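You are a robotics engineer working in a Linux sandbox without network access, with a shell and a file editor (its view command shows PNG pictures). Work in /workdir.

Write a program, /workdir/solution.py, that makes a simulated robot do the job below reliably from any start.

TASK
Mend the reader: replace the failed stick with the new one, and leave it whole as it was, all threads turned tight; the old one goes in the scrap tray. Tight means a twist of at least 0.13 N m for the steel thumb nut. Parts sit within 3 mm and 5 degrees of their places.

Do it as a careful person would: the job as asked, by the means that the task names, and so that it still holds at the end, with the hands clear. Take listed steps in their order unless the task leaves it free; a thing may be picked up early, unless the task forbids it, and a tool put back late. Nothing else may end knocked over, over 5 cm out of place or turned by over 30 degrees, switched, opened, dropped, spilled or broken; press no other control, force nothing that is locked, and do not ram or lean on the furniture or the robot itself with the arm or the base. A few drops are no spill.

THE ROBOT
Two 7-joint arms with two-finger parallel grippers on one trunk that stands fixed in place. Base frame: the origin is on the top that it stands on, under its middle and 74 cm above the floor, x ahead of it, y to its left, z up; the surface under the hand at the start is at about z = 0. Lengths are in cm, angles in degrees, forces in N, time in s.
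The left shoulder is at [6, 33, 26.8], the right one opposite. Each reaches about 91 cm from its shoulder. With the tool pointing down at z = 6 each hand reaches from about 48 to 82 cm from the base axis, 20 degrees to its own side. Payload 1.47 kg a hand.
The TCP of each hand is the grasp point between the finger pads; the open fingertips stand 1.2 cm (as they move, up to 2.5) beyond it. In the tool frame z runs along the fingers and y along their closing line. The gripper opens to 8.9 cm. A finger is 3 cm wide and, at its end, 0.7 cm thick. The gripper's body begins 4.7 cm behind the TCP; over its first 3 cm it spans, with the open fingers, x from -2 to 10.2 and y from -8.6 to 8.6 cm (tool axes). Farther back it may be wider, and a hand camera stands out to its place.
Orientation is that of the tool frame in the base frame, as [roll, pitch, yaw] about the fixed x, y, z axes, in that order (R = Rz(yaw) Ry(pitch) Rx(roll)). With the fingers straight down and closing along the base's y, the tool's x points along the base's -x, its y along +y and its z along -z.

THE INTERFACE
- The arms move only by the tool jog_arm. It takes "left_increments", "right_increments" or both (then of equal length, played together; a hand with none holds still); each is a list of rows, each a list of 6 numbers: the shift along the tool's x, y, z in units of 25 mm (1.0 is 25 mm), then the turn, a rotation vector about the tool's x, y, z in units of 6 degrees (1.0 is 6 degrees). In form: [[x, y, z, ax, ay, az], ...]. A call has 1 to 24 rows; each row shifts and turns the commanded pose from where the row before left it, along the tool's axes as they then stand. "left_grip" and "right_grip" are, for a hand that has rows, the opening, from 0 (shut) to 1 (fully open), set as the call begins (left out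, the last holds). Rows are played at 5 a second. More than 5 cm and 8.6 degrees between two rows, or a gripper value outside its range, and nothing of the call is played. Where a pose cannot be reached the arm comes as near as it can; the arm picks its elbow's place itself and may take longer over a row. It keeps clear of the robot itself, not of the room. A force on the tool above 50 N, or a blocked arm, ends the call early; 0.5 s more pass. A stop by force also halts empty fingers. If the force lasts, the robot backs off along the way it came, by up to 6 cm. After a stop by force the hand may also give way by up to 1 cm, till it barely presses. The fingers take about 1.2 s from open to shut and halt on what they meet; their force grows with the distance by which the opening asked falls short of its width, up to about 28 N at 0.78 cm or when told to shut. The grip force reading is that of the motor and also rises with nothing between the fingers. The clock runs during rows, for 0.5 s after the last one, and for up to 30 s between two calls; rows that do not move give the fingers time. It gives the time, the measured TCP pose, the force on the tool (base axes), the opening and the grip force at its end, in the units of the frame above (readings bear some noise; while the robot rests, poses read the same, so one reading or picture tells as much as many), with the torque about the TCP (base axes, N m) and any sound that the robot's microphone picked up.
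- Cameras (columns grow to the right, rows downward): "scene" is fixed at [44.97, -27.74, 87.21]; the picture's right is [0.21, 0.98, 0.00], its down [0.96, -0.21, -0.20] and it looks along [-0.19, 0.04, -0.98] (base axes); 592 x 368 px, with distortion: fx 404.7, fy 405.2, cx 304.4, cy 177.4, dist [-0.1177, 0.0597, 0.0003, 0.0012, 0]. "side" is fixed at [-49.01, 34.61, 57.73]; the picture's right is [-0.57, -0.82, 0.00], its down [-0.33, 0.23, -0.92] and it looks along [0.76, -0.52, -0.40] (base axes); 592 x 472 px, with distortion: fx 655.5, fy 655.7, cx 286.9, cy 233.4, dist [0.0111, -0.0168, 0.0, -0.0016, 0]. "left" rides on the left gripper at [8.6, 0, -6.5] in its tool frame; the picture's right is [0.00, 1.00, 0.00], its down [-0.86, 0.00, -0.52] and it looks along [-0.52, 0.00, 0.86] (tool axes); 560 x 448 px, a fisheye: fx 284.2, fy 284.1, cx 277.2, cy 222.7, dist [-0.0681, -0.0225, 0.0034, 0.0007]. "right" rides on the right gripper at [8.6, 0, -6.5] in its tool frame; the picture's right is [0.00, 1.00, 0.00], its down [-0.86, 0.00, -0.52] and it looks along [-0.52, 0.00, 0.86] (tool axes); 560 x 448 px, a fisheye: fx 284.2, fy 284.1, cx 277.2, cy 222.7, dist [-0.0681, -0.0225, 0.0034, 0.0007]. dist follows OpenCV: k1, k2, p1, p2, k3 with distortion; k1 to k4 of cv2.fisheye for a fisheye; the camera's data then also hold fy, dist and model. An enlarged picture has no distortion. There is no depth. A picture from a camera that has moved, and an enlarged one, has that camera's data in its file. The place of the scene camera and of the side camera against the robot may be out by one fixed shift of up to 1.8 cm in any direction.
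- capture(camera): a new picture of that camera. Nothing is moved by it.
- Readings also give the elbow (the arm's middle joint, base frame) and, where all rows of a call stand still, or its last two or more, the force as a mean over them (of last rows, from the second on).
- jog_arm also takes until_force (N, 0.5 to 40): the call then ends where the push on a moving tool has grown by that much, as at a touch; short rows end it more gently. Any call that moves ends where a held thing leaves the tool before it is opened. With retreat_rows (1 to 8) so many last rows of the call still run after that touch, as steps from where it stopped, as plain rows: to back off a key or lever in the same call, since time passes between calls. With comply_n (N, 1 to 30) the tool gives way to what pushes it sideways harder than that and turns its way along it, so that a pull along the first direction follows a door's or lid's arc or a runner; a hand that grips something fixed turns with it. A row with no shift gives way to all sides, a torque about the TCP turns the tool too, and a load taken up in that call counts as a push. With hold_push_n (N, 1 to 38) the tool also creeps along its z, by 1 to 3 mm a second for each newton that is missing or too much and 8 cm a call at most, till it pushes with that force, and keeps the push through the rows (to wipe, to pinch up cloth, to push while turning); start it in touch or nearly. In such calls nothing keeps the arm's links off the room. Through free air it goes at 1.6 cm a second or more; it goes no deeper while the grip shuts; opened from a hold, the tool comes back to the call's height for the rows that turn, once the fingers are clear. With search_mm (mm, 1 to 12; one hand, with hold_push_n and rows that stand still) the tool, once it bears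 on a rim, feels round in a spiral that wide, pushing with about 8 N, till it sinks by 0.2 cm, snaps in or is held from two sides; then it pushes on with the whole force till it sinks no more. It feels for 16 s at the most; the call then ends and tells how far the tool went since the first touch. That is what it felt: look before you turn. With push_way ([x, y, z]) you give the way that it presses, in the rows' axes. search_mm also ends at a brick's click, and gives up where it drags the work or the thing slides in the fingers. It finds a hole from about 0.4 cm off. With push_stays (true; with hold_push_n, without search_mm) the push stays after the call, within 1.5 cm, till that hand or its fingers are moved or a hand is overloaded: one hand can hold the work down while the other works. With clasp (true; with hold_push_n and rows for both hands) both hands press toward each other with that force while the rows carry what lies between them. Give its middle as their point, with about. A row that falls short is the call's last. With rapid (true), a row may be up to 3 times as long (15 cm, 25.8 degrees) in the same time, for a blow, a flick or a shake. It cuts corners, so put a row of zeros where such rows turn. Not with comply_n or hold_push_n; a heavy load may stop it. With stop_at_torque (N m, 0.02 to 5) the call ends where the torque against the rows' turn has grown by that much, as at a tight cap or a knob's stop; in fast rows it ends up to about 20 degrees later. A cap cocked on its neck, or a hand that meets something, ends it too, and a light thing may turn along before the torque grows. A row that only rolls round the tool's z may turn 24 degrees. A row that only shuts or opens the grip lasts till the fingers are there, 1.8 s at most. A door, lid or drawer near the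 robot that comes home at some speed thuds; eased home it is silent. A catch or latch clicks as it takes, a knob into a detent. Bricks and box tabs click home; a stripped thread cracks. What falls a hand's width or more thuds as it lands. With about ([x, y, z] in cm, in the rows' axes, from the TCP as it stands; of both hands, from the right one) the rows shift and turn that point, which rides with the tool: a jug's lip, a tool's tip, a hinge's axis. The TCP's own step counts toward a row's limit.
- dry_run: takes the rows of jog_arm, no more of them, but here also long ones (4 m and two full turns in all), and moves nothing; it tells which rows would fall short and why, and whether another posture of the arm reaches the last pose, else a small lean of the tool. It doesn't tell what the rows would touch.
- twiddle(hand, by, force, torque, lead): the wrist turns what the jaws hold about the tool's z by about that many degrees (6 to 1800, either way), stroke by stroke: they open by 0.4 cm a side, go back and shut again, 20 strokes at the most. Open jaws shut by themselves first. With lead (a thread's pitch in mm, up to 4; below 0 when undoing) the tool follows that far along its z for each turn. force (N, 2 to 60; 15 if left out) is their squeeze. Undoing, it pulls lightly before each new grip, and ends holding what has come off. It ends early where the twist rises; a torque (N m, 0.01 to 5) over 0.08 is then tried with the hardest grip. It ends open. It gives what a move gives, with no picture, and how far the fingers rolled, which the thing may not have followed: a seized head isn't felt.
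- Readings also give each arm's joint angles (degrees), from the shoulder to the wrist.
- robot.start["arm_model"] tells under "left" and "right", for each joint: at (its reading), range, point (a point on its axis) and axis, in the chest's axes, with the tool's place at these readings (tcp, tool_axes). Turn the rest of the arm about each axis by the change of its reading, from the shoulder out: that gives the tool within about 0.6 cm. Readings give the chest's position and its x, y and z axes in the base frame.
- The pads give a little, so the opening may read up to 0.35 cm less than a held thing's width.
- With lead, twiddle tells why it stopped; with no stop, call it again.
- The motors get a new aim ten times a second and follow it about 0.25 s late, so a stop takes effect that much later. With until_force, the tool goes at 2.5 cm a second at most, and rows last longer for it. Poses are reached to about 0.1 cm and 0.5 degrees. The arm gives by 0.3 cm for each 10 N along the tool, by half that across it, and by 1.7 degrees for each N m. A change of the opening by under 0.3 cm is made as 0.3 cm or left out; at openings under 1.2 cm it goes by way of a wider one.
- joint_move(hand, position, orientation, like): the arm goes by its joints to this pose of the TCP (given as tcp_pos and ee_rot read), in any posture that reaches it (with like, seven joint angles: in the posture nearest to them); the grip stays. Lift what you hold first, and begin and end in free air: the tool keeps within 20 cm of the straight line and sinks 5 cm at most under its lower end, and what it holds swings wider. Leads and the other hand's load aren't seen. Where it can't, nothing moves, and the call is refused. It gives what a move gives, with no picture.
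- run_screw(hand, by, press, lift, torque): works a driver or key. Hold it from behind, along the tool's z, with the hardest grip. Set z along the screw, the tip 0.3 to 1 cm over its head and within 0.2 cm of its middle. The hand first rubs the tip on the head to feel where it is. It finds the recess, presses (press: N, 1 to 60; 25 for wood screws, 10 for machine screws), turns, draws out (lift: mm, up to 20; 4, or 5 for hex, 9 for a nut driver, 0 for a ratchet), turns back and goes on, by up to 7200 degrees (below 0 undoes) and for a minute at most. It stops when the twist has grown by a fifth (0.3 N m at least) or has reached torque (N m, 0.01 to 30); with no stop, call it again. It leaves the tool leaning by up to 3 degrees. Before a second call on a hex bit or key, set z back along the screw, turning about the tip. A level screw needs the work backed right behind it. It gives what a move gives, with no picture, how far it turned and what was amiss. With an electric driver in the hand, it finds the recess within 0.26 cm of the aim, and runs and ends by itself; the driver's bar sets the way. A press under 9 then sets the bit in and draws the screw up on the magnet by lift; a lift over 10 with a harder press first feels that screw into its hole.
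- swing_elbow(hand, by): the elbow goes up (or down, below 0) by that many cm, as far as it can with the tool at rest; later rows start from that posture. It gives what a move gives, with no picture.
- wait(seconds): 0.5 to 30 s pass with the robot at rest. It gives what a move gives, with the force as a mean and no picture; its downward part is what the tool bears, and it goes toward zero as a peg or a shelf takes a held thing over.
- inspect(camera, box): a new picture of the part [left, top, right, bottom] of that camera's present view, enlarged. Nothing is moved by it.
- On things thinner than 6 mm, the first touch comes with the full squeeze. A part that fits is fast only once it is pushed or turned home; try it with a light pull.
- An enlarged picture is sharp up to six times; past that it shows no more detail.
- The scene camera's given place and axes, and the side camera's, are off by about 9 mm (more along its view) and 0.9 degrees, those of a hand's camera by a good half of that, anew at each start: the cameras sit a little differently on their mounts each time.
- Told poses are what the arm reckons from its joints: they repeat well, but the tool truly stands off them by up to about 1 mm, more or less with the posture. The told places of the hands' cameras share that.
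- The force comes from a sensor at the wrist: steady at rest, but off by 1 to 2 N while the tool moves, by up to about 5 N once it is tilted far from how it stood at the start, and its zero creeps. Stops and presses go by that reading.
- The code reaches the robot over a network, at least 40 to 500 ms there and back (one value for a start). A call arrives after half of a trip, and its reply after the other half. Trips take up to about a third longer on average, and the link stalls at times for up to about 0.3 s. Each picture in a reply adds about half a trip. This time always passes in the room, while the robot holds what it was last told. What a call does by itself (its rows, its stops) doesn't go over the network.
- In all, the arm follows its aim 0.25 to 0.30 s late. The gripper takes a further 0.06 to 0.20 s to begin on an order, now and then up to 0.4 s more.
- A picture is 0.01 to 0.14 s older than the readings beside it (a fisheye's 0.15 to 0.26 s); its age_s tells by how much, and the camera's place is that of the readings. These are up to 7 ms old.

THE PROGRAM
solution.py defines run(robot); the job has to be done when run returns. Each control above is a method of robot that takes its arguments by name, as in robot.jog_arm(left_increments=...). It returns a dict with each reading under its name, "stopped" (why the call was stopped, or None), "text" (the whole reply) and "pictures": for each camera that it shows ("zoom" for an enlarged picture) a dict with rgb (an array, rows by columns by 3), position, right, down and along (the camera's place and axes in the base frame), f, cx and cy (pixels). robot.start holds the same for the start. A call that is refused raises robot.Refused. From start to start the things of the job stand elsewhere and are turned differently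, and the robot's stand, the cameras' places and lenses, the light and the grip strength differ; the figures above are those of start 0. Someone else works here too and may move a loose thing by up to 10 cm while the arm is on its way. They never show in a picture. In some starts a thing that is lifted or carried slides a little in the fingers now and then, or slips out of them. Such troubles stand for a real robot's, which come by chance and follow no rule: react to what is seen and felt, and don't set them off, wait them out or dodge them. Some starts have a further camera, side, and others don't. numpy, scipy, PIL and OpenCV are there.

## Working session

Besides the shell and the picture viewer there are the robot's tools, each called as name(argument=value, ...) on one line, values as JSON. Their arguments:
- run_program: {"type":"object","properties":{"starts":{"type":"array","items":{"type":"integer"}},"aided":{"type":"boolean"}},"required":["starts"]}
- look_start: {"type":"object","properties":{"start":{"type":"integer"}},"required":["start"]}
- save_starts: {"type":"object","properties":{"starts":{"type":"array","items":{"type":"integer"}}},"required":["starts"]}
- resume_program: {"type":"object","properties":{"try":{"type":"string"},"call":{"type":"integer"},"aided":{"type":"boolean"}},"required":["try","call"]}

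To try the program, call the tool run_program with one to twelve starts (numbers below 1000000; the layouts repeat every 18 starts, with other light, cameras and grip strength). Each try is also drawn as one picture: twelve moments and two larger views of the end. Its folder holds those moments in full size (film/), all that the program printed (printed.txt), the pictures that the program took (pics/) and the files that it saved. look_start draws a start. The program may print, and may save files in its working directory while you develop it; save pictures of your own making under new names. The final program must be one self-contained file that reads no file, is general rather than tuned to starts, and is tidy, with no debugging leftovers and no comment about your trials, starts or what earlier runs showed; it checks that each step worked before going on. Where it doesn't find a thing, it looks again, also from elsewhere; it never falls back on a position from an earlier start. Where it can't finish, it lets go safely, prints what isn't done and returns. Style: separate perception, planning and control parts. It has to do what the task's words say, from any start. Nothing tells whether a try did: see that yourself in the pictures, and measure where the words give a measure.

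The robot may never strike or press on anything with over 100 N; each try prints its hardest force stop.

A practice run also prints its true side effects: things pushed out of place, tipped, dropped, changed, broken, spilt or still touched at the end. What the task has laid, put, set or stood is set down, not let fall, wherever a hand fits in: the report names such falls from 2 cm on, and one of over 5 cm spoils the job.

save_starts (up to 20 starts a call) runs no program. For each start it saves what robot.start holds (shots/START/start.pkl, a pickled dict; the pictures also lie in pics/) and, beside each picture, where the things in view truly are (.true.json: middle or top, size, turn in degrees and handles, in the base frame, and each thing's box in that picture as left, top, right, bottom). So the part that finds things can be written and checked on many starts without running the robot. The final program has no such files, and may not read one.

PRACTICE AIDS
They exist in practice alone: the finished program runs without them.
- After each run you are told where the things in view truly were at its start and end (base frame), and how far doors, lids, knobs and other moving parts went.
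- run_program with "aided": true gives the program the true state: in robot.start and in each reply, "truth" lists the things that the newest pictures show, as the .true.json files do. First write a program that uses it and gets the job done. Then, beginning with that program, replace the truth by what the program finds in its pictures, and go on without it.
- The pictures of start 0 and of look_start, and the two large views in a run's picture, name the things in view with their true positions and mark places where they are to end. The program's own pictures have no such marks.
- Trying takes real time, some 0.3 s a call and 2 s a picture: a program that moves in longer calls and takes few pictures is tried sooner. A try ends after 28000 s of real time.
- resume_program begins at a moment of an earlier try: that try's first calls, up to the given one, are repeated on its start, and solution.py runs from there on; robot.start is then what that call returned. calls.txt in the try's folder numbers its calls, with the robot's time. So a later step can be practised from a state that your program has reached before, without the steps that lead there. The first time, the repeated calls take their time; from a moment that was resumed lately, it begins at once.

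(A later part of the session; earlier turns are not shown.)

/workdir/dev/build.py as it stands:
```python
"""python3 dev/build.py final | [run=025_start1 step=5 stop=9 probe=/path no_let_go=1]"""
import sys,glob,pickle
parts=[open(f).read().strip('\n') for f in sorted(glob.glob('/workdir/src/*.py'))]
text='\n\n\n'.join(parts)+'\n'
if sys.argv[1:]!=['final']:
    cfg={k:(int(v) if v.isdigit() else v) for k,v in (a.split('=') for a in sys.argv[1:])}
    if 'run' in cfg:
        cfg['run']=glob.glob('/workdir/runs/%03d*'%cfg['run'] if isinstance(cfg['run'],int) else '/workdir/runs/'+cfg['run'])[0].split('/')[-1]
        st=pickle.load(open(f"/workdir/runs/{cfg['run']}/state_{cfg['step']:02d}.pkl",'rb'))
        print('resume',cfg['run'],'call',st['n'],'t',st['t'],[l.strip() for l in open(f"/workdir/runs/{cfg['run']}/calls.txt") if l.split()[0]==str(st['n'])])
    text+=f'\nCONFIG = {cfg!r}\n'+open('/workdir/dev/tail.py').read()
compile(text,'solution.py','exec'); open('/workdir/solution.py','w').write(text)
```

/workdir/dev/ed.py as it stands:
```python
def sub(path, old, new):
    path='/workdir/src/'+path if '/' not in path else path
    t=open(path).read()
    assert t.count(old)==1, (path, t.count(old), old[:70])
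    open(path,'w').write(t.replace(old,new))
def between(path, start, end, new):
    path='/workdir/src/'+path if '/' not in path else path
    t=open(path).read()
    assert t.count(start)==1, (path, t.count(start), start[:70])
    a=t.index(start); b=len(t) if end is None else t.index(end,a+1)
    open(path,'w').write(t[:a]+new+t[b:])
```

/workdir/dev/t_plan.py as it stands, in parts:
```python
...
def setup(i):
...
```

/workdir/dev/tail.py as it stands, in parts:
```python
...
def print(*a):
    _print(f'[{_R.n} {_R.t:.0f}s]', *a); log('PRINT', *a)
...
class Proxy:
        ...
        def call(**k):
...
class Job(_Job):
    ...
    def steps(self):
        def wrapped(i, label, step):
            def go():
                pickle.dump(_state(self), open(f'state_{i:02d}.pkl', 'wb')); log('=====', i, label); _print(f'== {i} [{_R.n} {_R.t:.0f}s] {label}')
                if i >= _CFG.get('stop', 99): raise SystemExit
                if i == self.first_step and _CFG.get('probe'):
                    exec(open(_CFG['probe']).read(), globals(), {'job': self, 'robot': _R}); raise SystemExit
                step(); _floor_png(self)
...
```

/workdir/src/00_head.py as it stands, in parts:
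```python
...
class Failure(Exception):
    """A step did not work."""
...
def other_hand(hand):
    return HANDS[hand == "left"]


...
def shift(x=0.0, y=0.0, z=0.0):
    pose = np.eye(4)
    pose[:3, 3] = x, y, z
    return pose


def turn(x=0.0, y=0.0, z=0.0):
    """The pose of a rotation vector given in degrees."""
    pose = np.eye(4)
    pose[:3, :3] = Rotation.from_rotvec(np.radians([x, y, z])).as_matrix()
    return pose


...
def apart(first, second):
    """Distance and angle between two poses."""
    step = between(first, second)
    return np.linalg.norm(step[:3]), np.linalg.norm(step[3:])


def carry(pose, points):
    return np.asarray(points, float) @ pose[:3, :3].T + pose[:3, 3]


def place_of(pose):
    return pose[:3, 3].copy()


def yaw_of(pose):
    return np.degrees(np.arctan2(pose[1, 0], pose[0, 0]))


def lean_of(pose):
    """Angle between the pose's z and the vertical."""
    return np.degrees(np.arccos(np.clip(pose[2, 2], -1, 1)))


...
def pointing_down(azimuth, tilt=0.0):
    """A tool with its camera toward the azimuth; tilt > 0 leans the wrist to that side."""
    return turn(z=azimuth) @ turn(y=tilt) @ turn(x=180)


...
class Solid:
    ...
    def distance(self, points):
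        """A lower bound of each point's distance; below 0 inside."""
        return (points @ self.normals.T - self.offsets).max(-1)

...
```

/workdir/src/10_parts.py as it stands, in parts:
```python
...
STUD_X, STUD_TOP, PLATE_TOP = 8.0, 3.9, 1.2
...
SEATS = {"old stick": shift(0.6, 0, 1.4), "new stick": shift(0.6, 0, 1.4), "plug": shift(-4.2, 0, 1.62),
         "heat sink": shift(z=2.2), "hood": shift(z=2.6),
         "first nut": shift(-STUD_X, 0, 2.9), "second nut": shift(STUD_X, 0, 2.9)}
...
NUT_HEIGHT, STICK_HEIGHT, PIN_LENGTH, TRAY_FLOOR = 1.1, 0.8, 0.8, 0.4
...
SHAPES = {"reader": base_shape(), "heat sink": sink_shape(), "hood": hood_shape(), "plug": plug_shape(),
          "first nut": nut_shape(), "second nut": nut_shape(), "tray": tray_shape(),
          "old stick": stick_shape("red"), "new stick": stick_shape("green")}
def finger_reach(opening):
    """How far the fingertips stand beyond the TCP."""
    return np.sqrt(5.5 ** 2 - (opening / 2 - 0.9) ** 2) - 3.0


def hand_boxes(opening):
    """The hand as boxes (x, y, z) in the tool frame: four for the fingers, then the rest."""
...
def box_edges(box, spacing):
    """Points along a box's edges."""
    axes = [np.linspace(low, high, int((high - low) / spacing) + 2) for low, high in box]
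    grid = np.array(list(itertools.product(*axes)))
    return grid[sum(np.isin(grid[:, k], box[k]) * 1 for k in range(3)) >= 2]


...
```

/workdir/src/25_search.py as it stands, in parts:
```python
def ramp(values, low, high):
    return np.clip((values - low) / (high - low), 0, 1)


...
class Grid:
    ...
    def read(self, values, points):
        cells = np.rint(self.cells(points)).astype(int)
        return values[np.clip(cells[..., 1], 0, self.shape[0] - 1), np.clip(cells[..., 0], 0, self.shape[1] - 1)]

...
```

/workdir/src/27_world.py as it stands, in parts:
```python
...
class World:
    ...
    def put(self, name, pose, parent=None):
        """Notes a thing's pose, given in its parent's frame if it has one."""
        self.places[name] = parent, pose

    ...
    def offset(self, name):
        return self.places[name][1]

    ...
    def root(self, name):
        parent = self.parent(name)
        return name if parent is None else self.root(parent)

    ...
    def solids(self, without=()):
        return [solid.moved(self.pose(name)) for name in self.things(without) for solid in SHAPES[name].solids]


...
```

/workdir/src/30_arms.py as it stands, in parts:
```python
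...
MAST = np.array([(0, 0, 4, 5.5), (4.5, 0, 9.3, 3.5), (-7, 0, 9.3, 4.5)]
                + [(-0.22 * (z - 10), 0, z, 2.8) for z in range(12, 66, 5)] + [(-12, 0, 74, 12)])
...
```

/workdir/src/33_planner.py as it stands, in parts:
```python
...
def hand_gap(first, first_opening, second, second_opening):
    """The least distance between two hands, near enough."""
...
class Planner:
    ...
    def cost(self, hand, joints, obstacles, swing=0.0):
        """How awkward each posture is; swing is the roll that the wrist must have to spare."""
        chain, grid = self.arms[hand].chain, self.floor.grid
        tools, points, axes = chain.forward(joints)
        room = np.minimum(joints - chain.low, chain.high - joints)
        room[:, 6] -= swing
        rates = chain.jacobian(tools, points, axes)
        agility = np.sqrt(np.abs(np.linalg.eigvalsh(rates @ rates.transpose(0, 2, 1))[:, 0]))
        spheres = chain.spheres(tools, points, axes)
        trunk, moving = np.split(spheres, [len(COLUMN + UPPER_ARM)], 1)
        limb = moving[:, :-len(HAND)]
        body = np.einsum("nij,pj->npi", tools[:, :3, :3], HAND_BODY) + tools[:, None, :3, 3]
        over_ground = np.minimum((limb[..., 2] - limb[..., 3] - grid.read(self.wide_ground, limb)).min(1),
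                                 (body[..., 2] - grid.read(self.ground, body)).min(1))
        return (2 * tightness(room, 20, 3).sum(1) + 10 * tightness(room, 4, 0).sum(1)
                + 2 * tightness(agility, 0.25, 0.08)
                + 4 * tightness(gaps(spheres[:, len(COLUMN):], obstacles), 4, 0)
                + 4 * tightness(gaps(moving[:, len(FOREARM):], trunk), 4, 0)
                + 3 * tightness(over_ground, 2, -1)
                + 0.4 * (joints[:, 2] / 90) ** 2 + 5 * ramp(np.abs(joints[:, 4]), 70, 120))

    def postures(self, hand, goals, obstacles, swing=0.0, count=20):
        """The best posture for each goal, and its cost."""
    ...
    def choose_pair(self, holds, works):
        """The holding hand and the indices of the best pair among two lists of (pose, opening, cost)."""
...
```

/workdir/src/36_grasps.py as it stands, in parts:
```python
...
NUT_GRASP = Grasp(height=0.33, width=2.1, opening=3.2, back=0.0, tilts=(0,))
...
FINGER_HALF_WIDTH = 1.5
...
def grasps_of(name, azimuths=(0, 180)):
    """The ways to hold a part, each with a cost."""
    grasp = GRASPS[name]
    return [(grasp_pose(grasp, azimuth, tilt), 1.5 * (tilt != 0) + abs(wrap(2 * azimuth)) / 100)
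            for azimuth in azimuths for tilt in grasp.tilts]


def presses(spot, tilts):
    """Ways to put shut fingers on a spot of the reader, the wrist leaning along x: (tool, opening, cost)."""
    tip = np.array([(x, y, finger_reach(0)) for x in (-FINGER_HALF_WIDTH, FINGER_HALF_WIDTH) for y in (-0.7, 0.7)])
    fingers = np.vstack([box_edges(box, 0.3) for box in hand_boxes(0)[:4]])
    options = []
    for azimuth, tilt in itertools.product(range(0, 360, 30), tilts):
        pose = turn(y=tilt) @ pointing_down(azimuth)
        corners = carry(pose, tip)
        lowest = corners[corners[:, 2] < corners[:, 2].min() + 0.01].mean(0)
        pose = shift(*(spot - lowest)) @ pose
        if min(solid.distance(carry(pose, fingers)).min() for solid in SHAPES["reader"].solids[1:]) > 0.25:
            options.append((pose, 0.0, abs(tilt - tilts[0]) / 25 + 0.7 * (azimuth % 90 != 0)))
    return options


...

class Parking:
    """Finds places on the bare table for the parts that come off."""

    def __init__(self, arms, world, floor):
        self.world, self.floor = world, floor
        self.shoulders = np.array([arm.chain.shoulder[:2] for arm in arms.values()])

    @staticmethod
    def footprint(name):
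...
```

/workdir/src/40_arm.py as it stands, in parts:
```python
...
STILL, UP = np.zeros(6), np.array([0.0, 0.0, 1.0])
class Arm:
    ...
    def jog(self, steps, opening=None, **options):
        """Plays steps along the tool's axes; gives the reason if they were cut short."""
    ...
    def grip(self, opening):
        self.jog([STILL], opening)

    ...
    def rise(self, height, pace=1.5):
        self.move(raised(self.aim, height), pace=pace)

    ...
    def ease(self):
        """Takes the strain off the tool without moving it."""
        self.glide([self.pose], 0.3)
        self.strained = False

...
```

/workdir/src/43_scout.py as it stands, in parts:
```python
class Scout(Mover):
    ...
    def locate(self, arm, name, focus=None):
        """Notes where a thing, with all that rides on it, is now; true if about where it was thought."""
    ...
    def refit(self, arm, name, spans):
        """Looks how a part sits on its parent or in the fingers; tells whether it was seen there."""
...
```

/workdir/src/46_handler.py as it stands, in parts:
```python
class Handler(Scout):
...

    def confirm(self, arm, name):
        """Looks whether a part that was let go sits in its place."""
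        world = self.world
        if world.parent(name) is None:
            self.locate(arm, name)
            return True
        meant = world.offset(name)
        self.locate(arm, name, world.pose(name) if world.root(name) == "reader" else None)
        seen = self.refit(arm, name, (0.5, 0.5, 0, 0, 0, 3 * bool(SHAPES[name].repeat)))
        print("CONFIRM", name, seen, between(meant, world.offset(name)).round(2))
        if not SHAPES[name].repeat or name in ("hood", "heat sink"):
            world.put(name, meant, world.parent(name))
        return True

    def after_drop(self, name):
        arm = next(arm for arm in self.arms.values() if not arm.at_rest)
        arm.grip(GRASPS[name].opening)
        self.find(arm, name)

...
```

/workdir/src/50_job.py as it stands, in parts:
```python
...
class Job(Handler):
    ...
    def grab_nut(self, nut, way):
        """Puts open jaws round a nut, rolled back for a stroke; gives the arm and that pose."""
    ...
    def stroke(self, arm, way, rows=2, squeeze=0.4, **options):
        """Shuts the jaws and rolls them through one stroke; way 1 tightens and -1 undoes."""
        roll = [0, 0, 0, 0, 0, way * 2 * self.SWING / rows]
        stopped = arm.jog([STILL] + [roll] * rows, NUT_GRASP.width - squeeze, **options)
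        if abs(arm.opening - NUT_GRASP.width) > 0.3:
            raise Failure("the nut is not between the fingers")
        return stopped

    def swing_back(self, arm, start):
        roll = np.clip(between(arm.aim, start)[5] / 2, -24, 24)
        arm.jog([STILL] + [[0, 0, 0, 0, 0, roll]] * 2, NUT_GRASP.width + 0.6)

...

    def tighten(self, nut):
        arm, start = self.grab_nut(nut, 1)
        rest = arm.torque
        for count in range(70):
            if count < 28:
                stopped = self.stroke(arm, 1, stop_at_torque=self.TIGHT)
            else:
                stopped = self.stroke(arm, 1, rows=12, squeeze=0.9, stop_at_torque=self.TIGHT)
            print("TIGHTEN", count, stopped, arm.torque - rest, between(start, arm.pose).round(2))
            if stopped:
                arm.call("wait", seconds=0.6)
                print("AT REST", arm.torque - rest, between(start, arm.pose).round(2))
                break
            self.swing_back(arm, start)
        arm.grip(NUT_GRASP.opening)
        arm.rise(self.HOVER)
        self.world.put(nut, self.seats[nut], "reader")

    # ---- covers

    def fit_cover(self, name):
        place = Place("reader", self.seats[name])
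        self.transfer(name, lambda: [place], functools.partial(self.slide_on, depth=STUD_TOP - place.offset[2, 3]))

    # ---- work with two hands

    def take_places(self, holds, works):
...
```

View /workdir/dev/m.png

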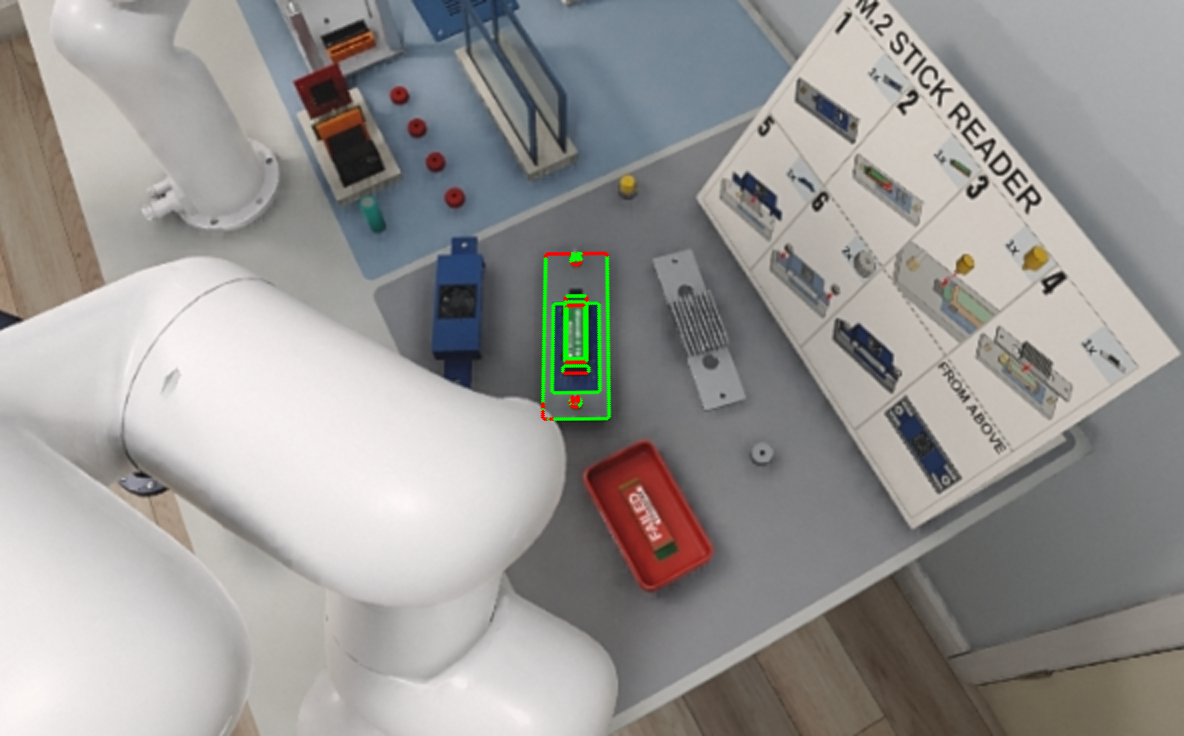

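```bash
cd /workdir && cat > /tmp/e5.py <<'E'
exec(open('/workdir/dev/ed.py').read())
between('36_grasps.py','def presses(','class Parking','''def presses(spot, sides, tilts):
    """Ways to put shut fingers on a spot of the reader, the wrist leaning to a side: (tool, opening, cost)."""
    tip = np.array([(x, y, finger_reach(0)) for x in (-FINGER_HALF_WIDTH, FINGER_HALF_WIDTH) for y in (-0.7, 0.7)])
    fingers = np.vstack([box_edges(box, 0.3) for box in hand_boxes(0)[:4]])
    options = []
    for side, tilt, azimuth in itertools.product(sides, tilts, range(0, 360, 45)):
        pose = turn(z=side) @ turn(y=tilt) @ pointing_down(azimuth)
        corners = carry(pose, tip)
        lowest = corners[corners[:, 2] < corners[:, 2].min() + 0.01].mean(0)
        pose = shift(*(spot - lowest)) @ pose
        if min(solid.distance(carry(pose, fingers)).min() for solid in SHAPES["reader"].solids[1:]) > 0.25:
            options.append((pose, 0.0, (tilt - tilts[0]) / 30 + 0.4 * (azimuth % 90 != 0)))
    return options


def stick_presses():
    """Ways to hold the reader down by its stick, leaning away from the plug."""
    top = SEATS["old stick"][2, 3] + STICK_HEIGHT
    return [(pose, opening, cost + 0.3 * (x - 1.8)) for x in (1.8, 2.9)
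            for pose, opening, cost in presses((x, 0, top), (-70, -35, 0, 35, 70), (18, 27, 36))]


def plate_presses():
    """Ways to hold the reader down by a corner of its plate, leaning away from the bay."""
    return [press for end, edge in itertools.product((-1, 1), (-1, 1))
            for press in presses((8.5 * end, 2.2 * edge, PLATE_TOP),
                                 edge * (90 - end * np.array([0, 45, 90])), (10, 20, 30))]


''')
sub('33_planner.py','''                + 0.4 * (joints[:, 2] / 90) ** 2 + 5 * ramp(np.abs(joints[:, 4]), 70, 120))''',
'''                + 0.4 * (joints[:, 2] / 90) ** 2
                + 5 * ramp(np.abs(joints[:, 4]), 70, 120) + 4 * ramp(joints[:, 5], 18, -6))   # the wrist would flip''')
sub('36_grasps.py','1.5 * (tilt != 0)','1.0 * (tilt != 0)')
E
python3 /tmp/e5.py; cat > dev/t_pair.py <<'E'
exec(open('/workdir/dev/t_plan.py').read().split("if __name__")[0])
fam={'plug':(stick_presses(),[(SEATS["plug"] @ turn(z=yaw) @ pose, 2.6, cost + abs(yaw) / 40) for yaw in (0, -25, 25) for pose, cost in grasps_of("plug")]),
 'stick':(plate_presses(),[(SEATS['old stick']@shift(-.1)@g,3.2,c) for g,c in grasps_of('old stick')])}
print({k:len(v[0]) for k,v in fam.items()})
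for i in map(int,sys.argv[1:]):
    W,F,A,P,v=setup(i); R=W.pose('reader'); print('---',i,place_of(R)[:2],round(yaw_of(R)))
    for tag,(holds,works) in fam.items():
        H=[(R@p,o,c) for p,o,c in holds]; K=[(R@p,o,c) for p,o,c in works]; t=time.time()
        try:
            h,a,b=P.choose_pair(H,K); t=time.time()-t; ca=P.postures(h,[H[a][0]],MAST,count=60); cb=P.postures(other_hand(h),[K[b][0]],MAST,count=60)
            d=lambda T:f'x {T[0,3]:.0f} az {yaw_of(T):.0f} lean {180-lean_of(T):.0f}@{np.degrees(np.arctan2(-T[1,2],-T[0,2])):.0f}'
            print('  ',tag,h[0],d(holds[a][0]),f'c {ca[1][0]:.1f}',ca[0][0][2:].round().astype(int),'|',d(works[b][0]),f'c {cb[1][0]:.1f}',cb[0][0][2:].round().astype(int),f'gap {hand_gap(*H[a][:2],*K[b][:2]):.1f} t {t:.0f}')
        except Failure as e: print('  ',tag,e,time.time()-t)
E
(python3 dev/t_pair.py $(seq 0 8) > /tmp/a.txt &  python3 dev/t_pair.py $(seq 9 17) > /tmp/b.txt; wait); cat /tmp/a.txt /tmp/b.txt | sed 's/  */ /g'
```

```text
{'plug': 240, 'stick': 56}
--- 0 [ 30. -15.5] -44
 plug r x 3 az 0 lean 36@0 c 1.2 [ 2 147 36 56 28] | x -5 az 180 lean 0@-90 c 0.5 [ 10 122 -6 36 -154] gap 1.7 t 2
 stick l x -8 az 180 lean 30@90 c 0.4 [ -3 134 56 37 143] | x 1 az 0 lean 14@0 c 1.0 [ 0 159 24 34 51] gap 1.9 t 1
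--- 1 [32.9 -3.1] -117
 plug r x 3 az 35 lean 27@35 c 0.8 [ 8 154 67 24 63] | x -5 az 180 lean 15@-180 c 0.7 [ 1 140 31 29 80] gap 1.6 t 2
 stick l x -8 az 180 lean 30@-180 c 1.0 [ -2 134 52 40 51] | x 0 az 0 lean 0@90 c 0.8 [-40 144 13 29 155] gap 1.9 t 0
--- 2 [29.4 -1.4] -131
 plug l x 2 az -35 lean 36@-35 c 1.2 [ -3 139 -58 43 -45] | x -5 az 180 lean 15@-180 c 0.7 [ -1 119 2 54 2] gap 1.8 t 3
 stick r x -8 az 180 lean 30@90 c 0.4 [ 0 121 41 49 -42] | x 1 az 0 lean 14@0 c 1.0 [ 0 134 -21 39 -52] gap 1.9 t 0
--- 3 [25.8 5. ] -93
 plug r x 3 az 35 lean 27@35 c 0.8 [ -2 146 58 30 60] | x -5 az 180 lean 15@-180 c 1.0 [ 43 166 58 23 86] gap 1.6 t 2
 stick r x 8 az -4 lean 30@45 c 0.5 [ 4 147 52 39 90] | x 0 az 180 lean 0@-90 c 0.8 [ 1 154 0 26 142] gap 1.2 t 1
--- 4 [30.1 5.2] -92
 plug r x 3 az 35 lean 27@35 c 0.8 [ 1 140 52 33 60] | x -5 az 180 lean 15@-180 c 0.8 [ 30 162 47 20 88] gap 1.6 t 2
 stick l x -8 az 180 lean 30@-180 c 1.2 [-24 161 72 27 49] | x 0 az 0 lean 0@90 c 0.8 [ 0 134 0 32 149] gap 1.9 t 0
--- 5 [21. -3.7] -110
 plug r x 3 az -110 lean 36@70 c 1.2 [ 0 158 55 46 -144] | x -5 az 180 lean 15@-180 c 0.9 [ 21 157 40 18 95] gap 1.5 t 3
 stick l x -8 az 180 lean 30@-180 c 1.4 [ 6 156 74 27 51] | x 0 az 0 lean 0@90 c 1.1 [ -86 156 -46 35 -154] gap 1.9 t 0
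--- 6 [18.1 5.8] -55
 plug r x 3 az 0 lean 36@0 c 1.4 [ 58 151 71 28 48] | x -5 az 180 lean 0@-90 c 1.1 [ -75 167 -64 50 -123] gap 1.7 t 2
 stick r x 8 az 0 lean 30@0 c 1.0 [ 0 157 67 31 48] | x 0 az 180 lean 0@-90 c 0.9 [ -44 163 -17 26 -157] gap 1.3 t 0
--- 7 [36.9 -3.7] -64
 plug r x 3 az 0 lean 36@0 c 1.2 [ -3 137 56 46 43] | x -5 az 180 lean 0@-90 c 0.6 [-27 136 12 32 155] gap 1.7 t 2
 stick l x -8 az 180 lean 30@90 c 0.4 [ -1 127 32 55 124] | x 1 az 0 lean 14@0 c 1.0 [ 0 140 29 30 77] gap 1.9 t 1
--- 8 [19.3 2. ] -108
 plug r x 3 az -110 lean 36@70 c 1.2 [ 1 152 59 43 -140] | x -5 az 180 lean 15@-180 c 1.0 [ 43 166 58 25 82] gap 1.5 t 3
 stick l x -8 az 180 lean 30@90 c 0.4 [ -1 139 15 58 105] | x 1 az 0 lean 14@0 c 1.6 [ 86 156 -67 19 -135] gap 1.9 t 1
{'plug': 240, 'stick': 56}
--- 9 [ 22.1 -12.9] -52
 plug r x 3 az 0 lean 36@0 c 1.2 [ 6 164 49 49 32] | x -5 az 180 lean 0@-90 c 0.6 [ 12 134 -5 32 -155] gap 1.7 t 1
 stick l x -8 az 180 lean 30@90 c 0.4 [ -5 144 58 37 138] | x 1 az 0 lean 14@0 c 1.5 [ 42 169 52 37 53] gap 1.9 t 0
--- 10 [21.5 2.7] -88
 plug r x 3 az 35 lean 27@35 c 0.8 [ -2 153 59 30 57] | x -5 az 180 lean 15@-180 c 1.7 [ 38 170 61 18 101] gap 1.6 t 3
 stick r x 8 az -4 lean 30@45 c 0.5 [ 3 153 51 40 87] | x 0 az 180 lean 0@-90 c 0.8 [ 4 155 0 26 155] gap 1.2 t 1
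--- 11 [24.2 -6.5] -87
 plug r x 3 az 35 lean 27@35 c 0.8 [ -1 162 50 36 49] | x -5 az 180 lean 15@-180 c 1.5 [-100 151 -66 24 -162] gap 1.6 t 3
 stick l x -8 az 180 lean 30@90 c 0.4 [ -1 132 27 56 118] | x 1 az 0 lean 14@0 c 1.3 [ 42 165 55 19 95] gap 1.9 t 1
--- 12 [32.8 -4.5] -50
 plug r x 3 az 0 lean 36@0 c 1.2 [ 3 138 47 50 39] | x -5 az 180 lean 0@-90 c 0.7 [ 51 139 -23 32 -158] gap 1.7 t 2
 stick l x -8 az 180 lean 30@90 c 0.4 [ -4 142 46 44 130] | x 1 az 0 lean 14@0 c 1.0 [ -1 145 28 32 67] gap 1.9 t 0
--- 13 [25.6 -4.8] -78
 plug r x 3 az 0 lean 36@0 c 2.3 [-29 164 79 28 44] | x -5 az 180 lean 0@-90 c 0.6 [-41 147 9 28 156] gap 1.7 t 2
 stick l x -8 az 180 lean 30@90 c 0.4 [ -3 137 31 53 120] | x 1 az 0 lean 14@0 c 1.1 [ 27 161 43 19 93] gap 1.9 t 0
--- 14 [30.4 2.1] -106
 plug r x 3 az 35 lean 36@35 c 1.3 [ 59 149 69 26 50] | x -5 az -155 lean 0@-65 c 0.5 [ 2 150 0 27 145] gap 1.2 t 5
 stick r x 8 az -4 lean 30@45 c 0.5 [ 4 150 57 36 92] | x -0 az 180 lean 14@-180 c 1.0 [ 3 150 33 21 94] gap 2.1 t 0
--- 15 [ 25.6 -34.8] -134
 plug r x 2 az 35 lean 36@35 c 1.9 [ 36 171 49 62 19] | x -5 az 180 lean 15@-180 c 0.7 [ 1 76 17 50 102] gap 1.8 t 2
 stick r x 8 az -4 lean 30@45 c 0.8 [ 19 167 29 54 62] | x -0 az 180 lean 14@-180 c 1.0 [ 0 66 16 53 108] gap 2.1 t 0
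--- 16 [32.4 -2.9] -121
 plug r x 3 az 35 lean 27@35 c 1.1 [ 10 155 72 21 64] | x -5 az 180 lean 15@-180 c 0.7 [ 0 139 30 30 76] gap 1.6 t 3
 stick l x -8 az -180 lean 30@-180 c 1.0 [ 0 142 52 40 47] | x 0 az 0 lean 0@90 c 0.9 [-58 144 24 31 152] gap 1.9 t 0
--- 17 [36.8 -5.4] -69
 plug r x 3 az 0 lean 36@0 c 1.2 [ -1 141 59 44 43] | x -5 az 180 lean 0@-90 c 0.5 [-13 133 6 32 156] gap 1.7 t 2
 stick l x -8 az 180 lean 30@90 c 0.4 [ 0 122 29 57 124] | x 1 az 0 lean 14@0 c 1.0 [ 0 143 30 28 80] gap 1.9 t 0
```

```bash
cd /workdir && cat > /tmp/e6.py <<'E'
exec(open('/workdir/dev/ed.py').read())
between('50_job.py','    def tighten(','    # ---- covers','''    def tighten(self, nut):
        """Runs a nut down until a fresh stroke meets the full twist at once."""
        arm, start = self.grab_nut(nut, 1)
        near_seat = False
        for count in range(80):
            near_seat = near_seat or count >= 36
            stopped = self.stroke(arm, 1, *(12, 1.0) if near_seat else (2, 0.4), stop_at_torque=self.TIGHT)
            print("TIGHTEN", count, stopped, arm.torque, between(start, arm.pose).round(2))
            if stopped and near_seat and between(start, arm.pose)[5] < 8:
                break
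            near_seat = near_seat or bool(stopped)
            self.swing_back(arm, start)
        else:
            raise Failure(f"the {nut} does not come tight")
        arm.grip(NUT_GRASP.opening)
        arm.rise(self.HOVER)
        self.world.put(nut, self.seats[nut], "reader")
        if not self.confirm(arm, nut):
            raise Failure(f"the {nut} is tight but not down on the hood")

''')
between('46_handler.py','    def confirm(','    def after_drop(','''    def confirm(self, arm, name):
        """Looks whether a part that was let go sits in its place."""
        world = self.world
        parent, meant = world.parent(name), world.offset(name)
        self.locate(arm, name, world.pose(name) if world.root(name) == "reader" else None)
        if parent is None:
            return True
        seen = self.refit(arm, name, (0.5, 0.5, 0, 0, 0, 3 * bool(SHAPES[name].repeat)))
        distance, angle = apart(meant, world.offset(name))
        print("CONFIRM", name, seen, between(meant, world.offset(name)).round(2))
        if SHAPES[name].repeat < 360:   # it is centred by its bore or pin
            world.put(name, meant, parent)
        return parent == "tray" or seen and distance < 0.35 and angle < 2.5

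''')
sub('/workdir/dev/tail.py',"{'job': self, 'robot': _R}); raise SystemExit","{'job': self, 'robot': _R})")
E
python3 /tmp/e6.py; cat > /workdir/dev/p_twist.py <<'E'
arm, start = job.grab_nut('first nut', 1)
arm.grip(1.1); arm.strained=True
arm.call('wait', seconds=1); t0=arm.torque[2]
for k in range(40):
    arm.jog([[0,0,0,0,0,0.5]]+[STILL]*3)
    print('TW', k, round(between(start,arm.aim)[5],2), round(between(start,arm.pose)[5],2), round(arm.torque[2]-t0,3), arm.push, arm.heard)
    if abs(arm.torque[2]-t0)>0.42: break
arm.ease()
for k in range(14):
    arm.strained=True
    arm.jog([[0,0,0,0,0,-0.5]]+[STILL]*3)
    print('UN', k, round(between(start,arm.aim)[5],2), round(between(start,arm.pose)[5],2), round(arm.torque[2]-t0,3), arm.push, arm.heard)
arm.ease()
arm.grip(3.2); arm.rise(4.5)
job.tighten('first nut')
E
python3 dev/build.py run=29 step=18 no_let_go=1 probe=/workdir/dev/p_twist.py
```

```text
resume 029_start19 call 754 t 1336.7 ['754 1336.7 s jog_arm']
```

```bash
cd /workdir; ls; ls src dev; wc -l src/*.py; tail -30 solution.py
```

```text
dev
pics
runs
shots
solution.py
src
start0
dev:
__pycache__
build.py
ed.py
ev.sh
lg.sh
lib.py
m.png
m1.py
m2.pkl
m2.py
measure.py
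mont.py
mount_r1.pkl
offline.py
p_twist.py
prof.py
scenes0.png
scenes1.png
shapes0.py
t_body.py
t_floor.py
t_pair.py
t_plan.py
t_refit.py
t_search.py
t_sep.py
t_views.py
tail.py
truth.py
undefined.py
views.py

src:
00_head.py
10_parts.py
20_vision.py
25_search.py
27_world.py
30_arms.py
33_planner.py
36_grasps.py
40_arm.py
43_scout.py
46_handler.py
50_job.py
   166 src/00_head.py
   228 src/10_parts.py
   246 src/20_vision.py
   156 src/25_search.py
   119 src/27_world.py
    98 src/30_arms.py
   243 src/33_planner.py
   104 src/36_grasps.py
   227 src/40_arm.py
   135 src/43_scout.py
   192 src/46_handler.py
   333 src/50_job.py
  2247 total
        if _STATE:
            self.world.places.update(_STATE['places']); self.floor.__dict__.update(_STATE['floor']); self.__dict__.update(_STATE['extra'])
            for h, a in self.arms.items():
                a.mount, a.at_rest = _STATE['arms'][h]; a.read(_STATE['last']); a.aim = _STATE.get('aims', {}).get(h, a.pose)
            self.first_step = _CFG['step']
    def steps(self):
        def wrapped(i, label, step):
            def go():
                pickle.dump(_state(self), open(f'state_{i:02d}.pkl', 'wb')); log('=====', i, label); _print(f'== {i} [{_R.n} {_R.t:.0f}s] {label}')
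                if i >= _CFG.get('stop', 99): raise SystemExit
                if i == self.first_step and _CFG.get('probe'):
                    exec(open(_CFG['probe']).read(), globals(), {'job': self, 'robot': _R})
                step(); _floor_png(self)
            return go
        return [(label, wrapped(i, label, step)) for i, (label, step) in enumerate(super().steps())][self.first_step:]
    def let_go(self):
        log(traceback.format_exc())
        if not _CFG.get('no_let_go'): super().let_go()
_run = run
def run(robot):
    global _LOG, _R, _STATE, _CFG
    _CFG = CONFIG; _LOG = open('log.txt', 'w'); _R = Proxy(robot); _STATE = None
    if robot.start['time_s'] > 0:
        d = '/workdir/runs/' + _CFG['run']; _R.start = pickle.load(open(d + '/start.pkl', 'rb')); _STATE = pickle.load(open(f"{d}/state_{_CFG['step']:02d}.pkl", 'rb')); _R.n = _STATE['n']; _R.last = dict(_STATE['last'])
        assert abs(_STATE['t'] - robot.start['time_s']) < 1, (_STATE['t'], robot.start['time_s'])
    pickle.dump(dict(_R.start), open('start.pkl', 'wb')); t = time.time()
    try: _run(_R)
    except SystemExit: pass
    except Exception: log(traceback.format_exc()); _print(traceback.format_exc()[-1500:])
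    _print(f'END calls {_R.n} sim {_R.t:.0f} real {time.time() - t:.0f} cpu {time.process_time():.0f}')
```

resume_program(try="029_start19", call=754, aided=true)

```text
start 19: the program crashed; ended at 1312 s after 0 calls; force stops 0; side effects: none; picture: runs/030_start19/film.png
truly, at the start (base frame, cm): reader base middle [32.9, -3.1, 2.0], turned -117.0 degrees; heat sink middle [32.9, -3.1, 3.1], turned -117.0 degrees; fan hood middle [32.9, -3.1, 3.8], turned -117.0 degrees; new stick middle [20.9, -22.6, 0.4], turned -9.0 degrees; steel thumb nut middle [36.5, 4.0, 3.5], turned -117.0 degrees; steel thumb nut middle [29.2, -10.2, 3.5], turned -117.0 degrees; scrap tray top [30.0, -23.3, 0.4], turned -90.0 degrees; side panel middle [42.1, 26.7, 5.8], turned -90.0 degrees; side panel middle [38.5, 26.7, 5.8], turned -90.0 degrees; side panel holder middle [40.0, 26.7, 0.8], turned -90.0 degrees; red thumb nut middle [28.5, 18.2, 0.6], turned -90.0 degrees; reader leaflet middle [61.6, -15.6, 13.3], turned -91.0 degrees; red thumb nut middle [28.5, 23.7, 0.6], turned -90.0 degrees; scrap tray middle [30.0, -23.3, 1.1], turned -90.0 degrees; backup cell middle [19.5, 19.2, 2.5], turned -90.0 degrees; red thumb nut middle [28.5, 29.2, 0.6], turned -90.0 degrees
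truly, at the end (base frame, cm): reader base middle [32.9, -3.1, 2.0], turned -117.0 degrees; heat sink middle [32.8, -3.1, 3.1], turned -117.0 degrees; fan hood middle [32.8, -3.1, 3.8], turned -117.0 degrees; new stick middle [32.8, -3.3, 1.8], turned -27.0 degrees; steel thumb nut middle [42.9, -23.2, 0.6], turned -27.0 degrees; steel thumb nut middle [28.3, -9.1, 4.0], turned -85.0 degrees; failed stick middle [30.0, -23.5, 0.8], turned -180.0 degrees; scrap tray top [30.0, -23.3, 0.4], turned -90.0 degrees; scrap tray middle [30.0, -23.3, 1.1], turned -90.0 degrees; red thumb nut middle [28.5, 18.2, 0.6], turned -90.0 degrees; reader leaflet middle [61.6, -15.6, 13.3], turned -91.0 degrees; backup cell middle [19.5, 19.2, 2.5], turned -90.0 degrees; side panel middle [38.5, 26.7, 5.8], turned -90.0 degrees; case fan middle [20.5, 25.7, 2.9], turned -90.0 degrees; side panel middle [42.1, 26.7, 5.8], turned -90.0 degrees; dust filter middle [20.5, 29.1, 4.0], turned -90.0 degrees
Traceback (most recent call last):
  File "solution.py", line 2383, in run
    assert abs(_STATE['t'] - robot.start['time_s']) < 1, (_STATE['t'], robot.start['time_s'])
           ^^^^^^^^^^^^^^^^^^^^^^^^^^^^^^^^^^^^^^^^^^^^
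AssertionError: (1336.7, 1312.4)
```

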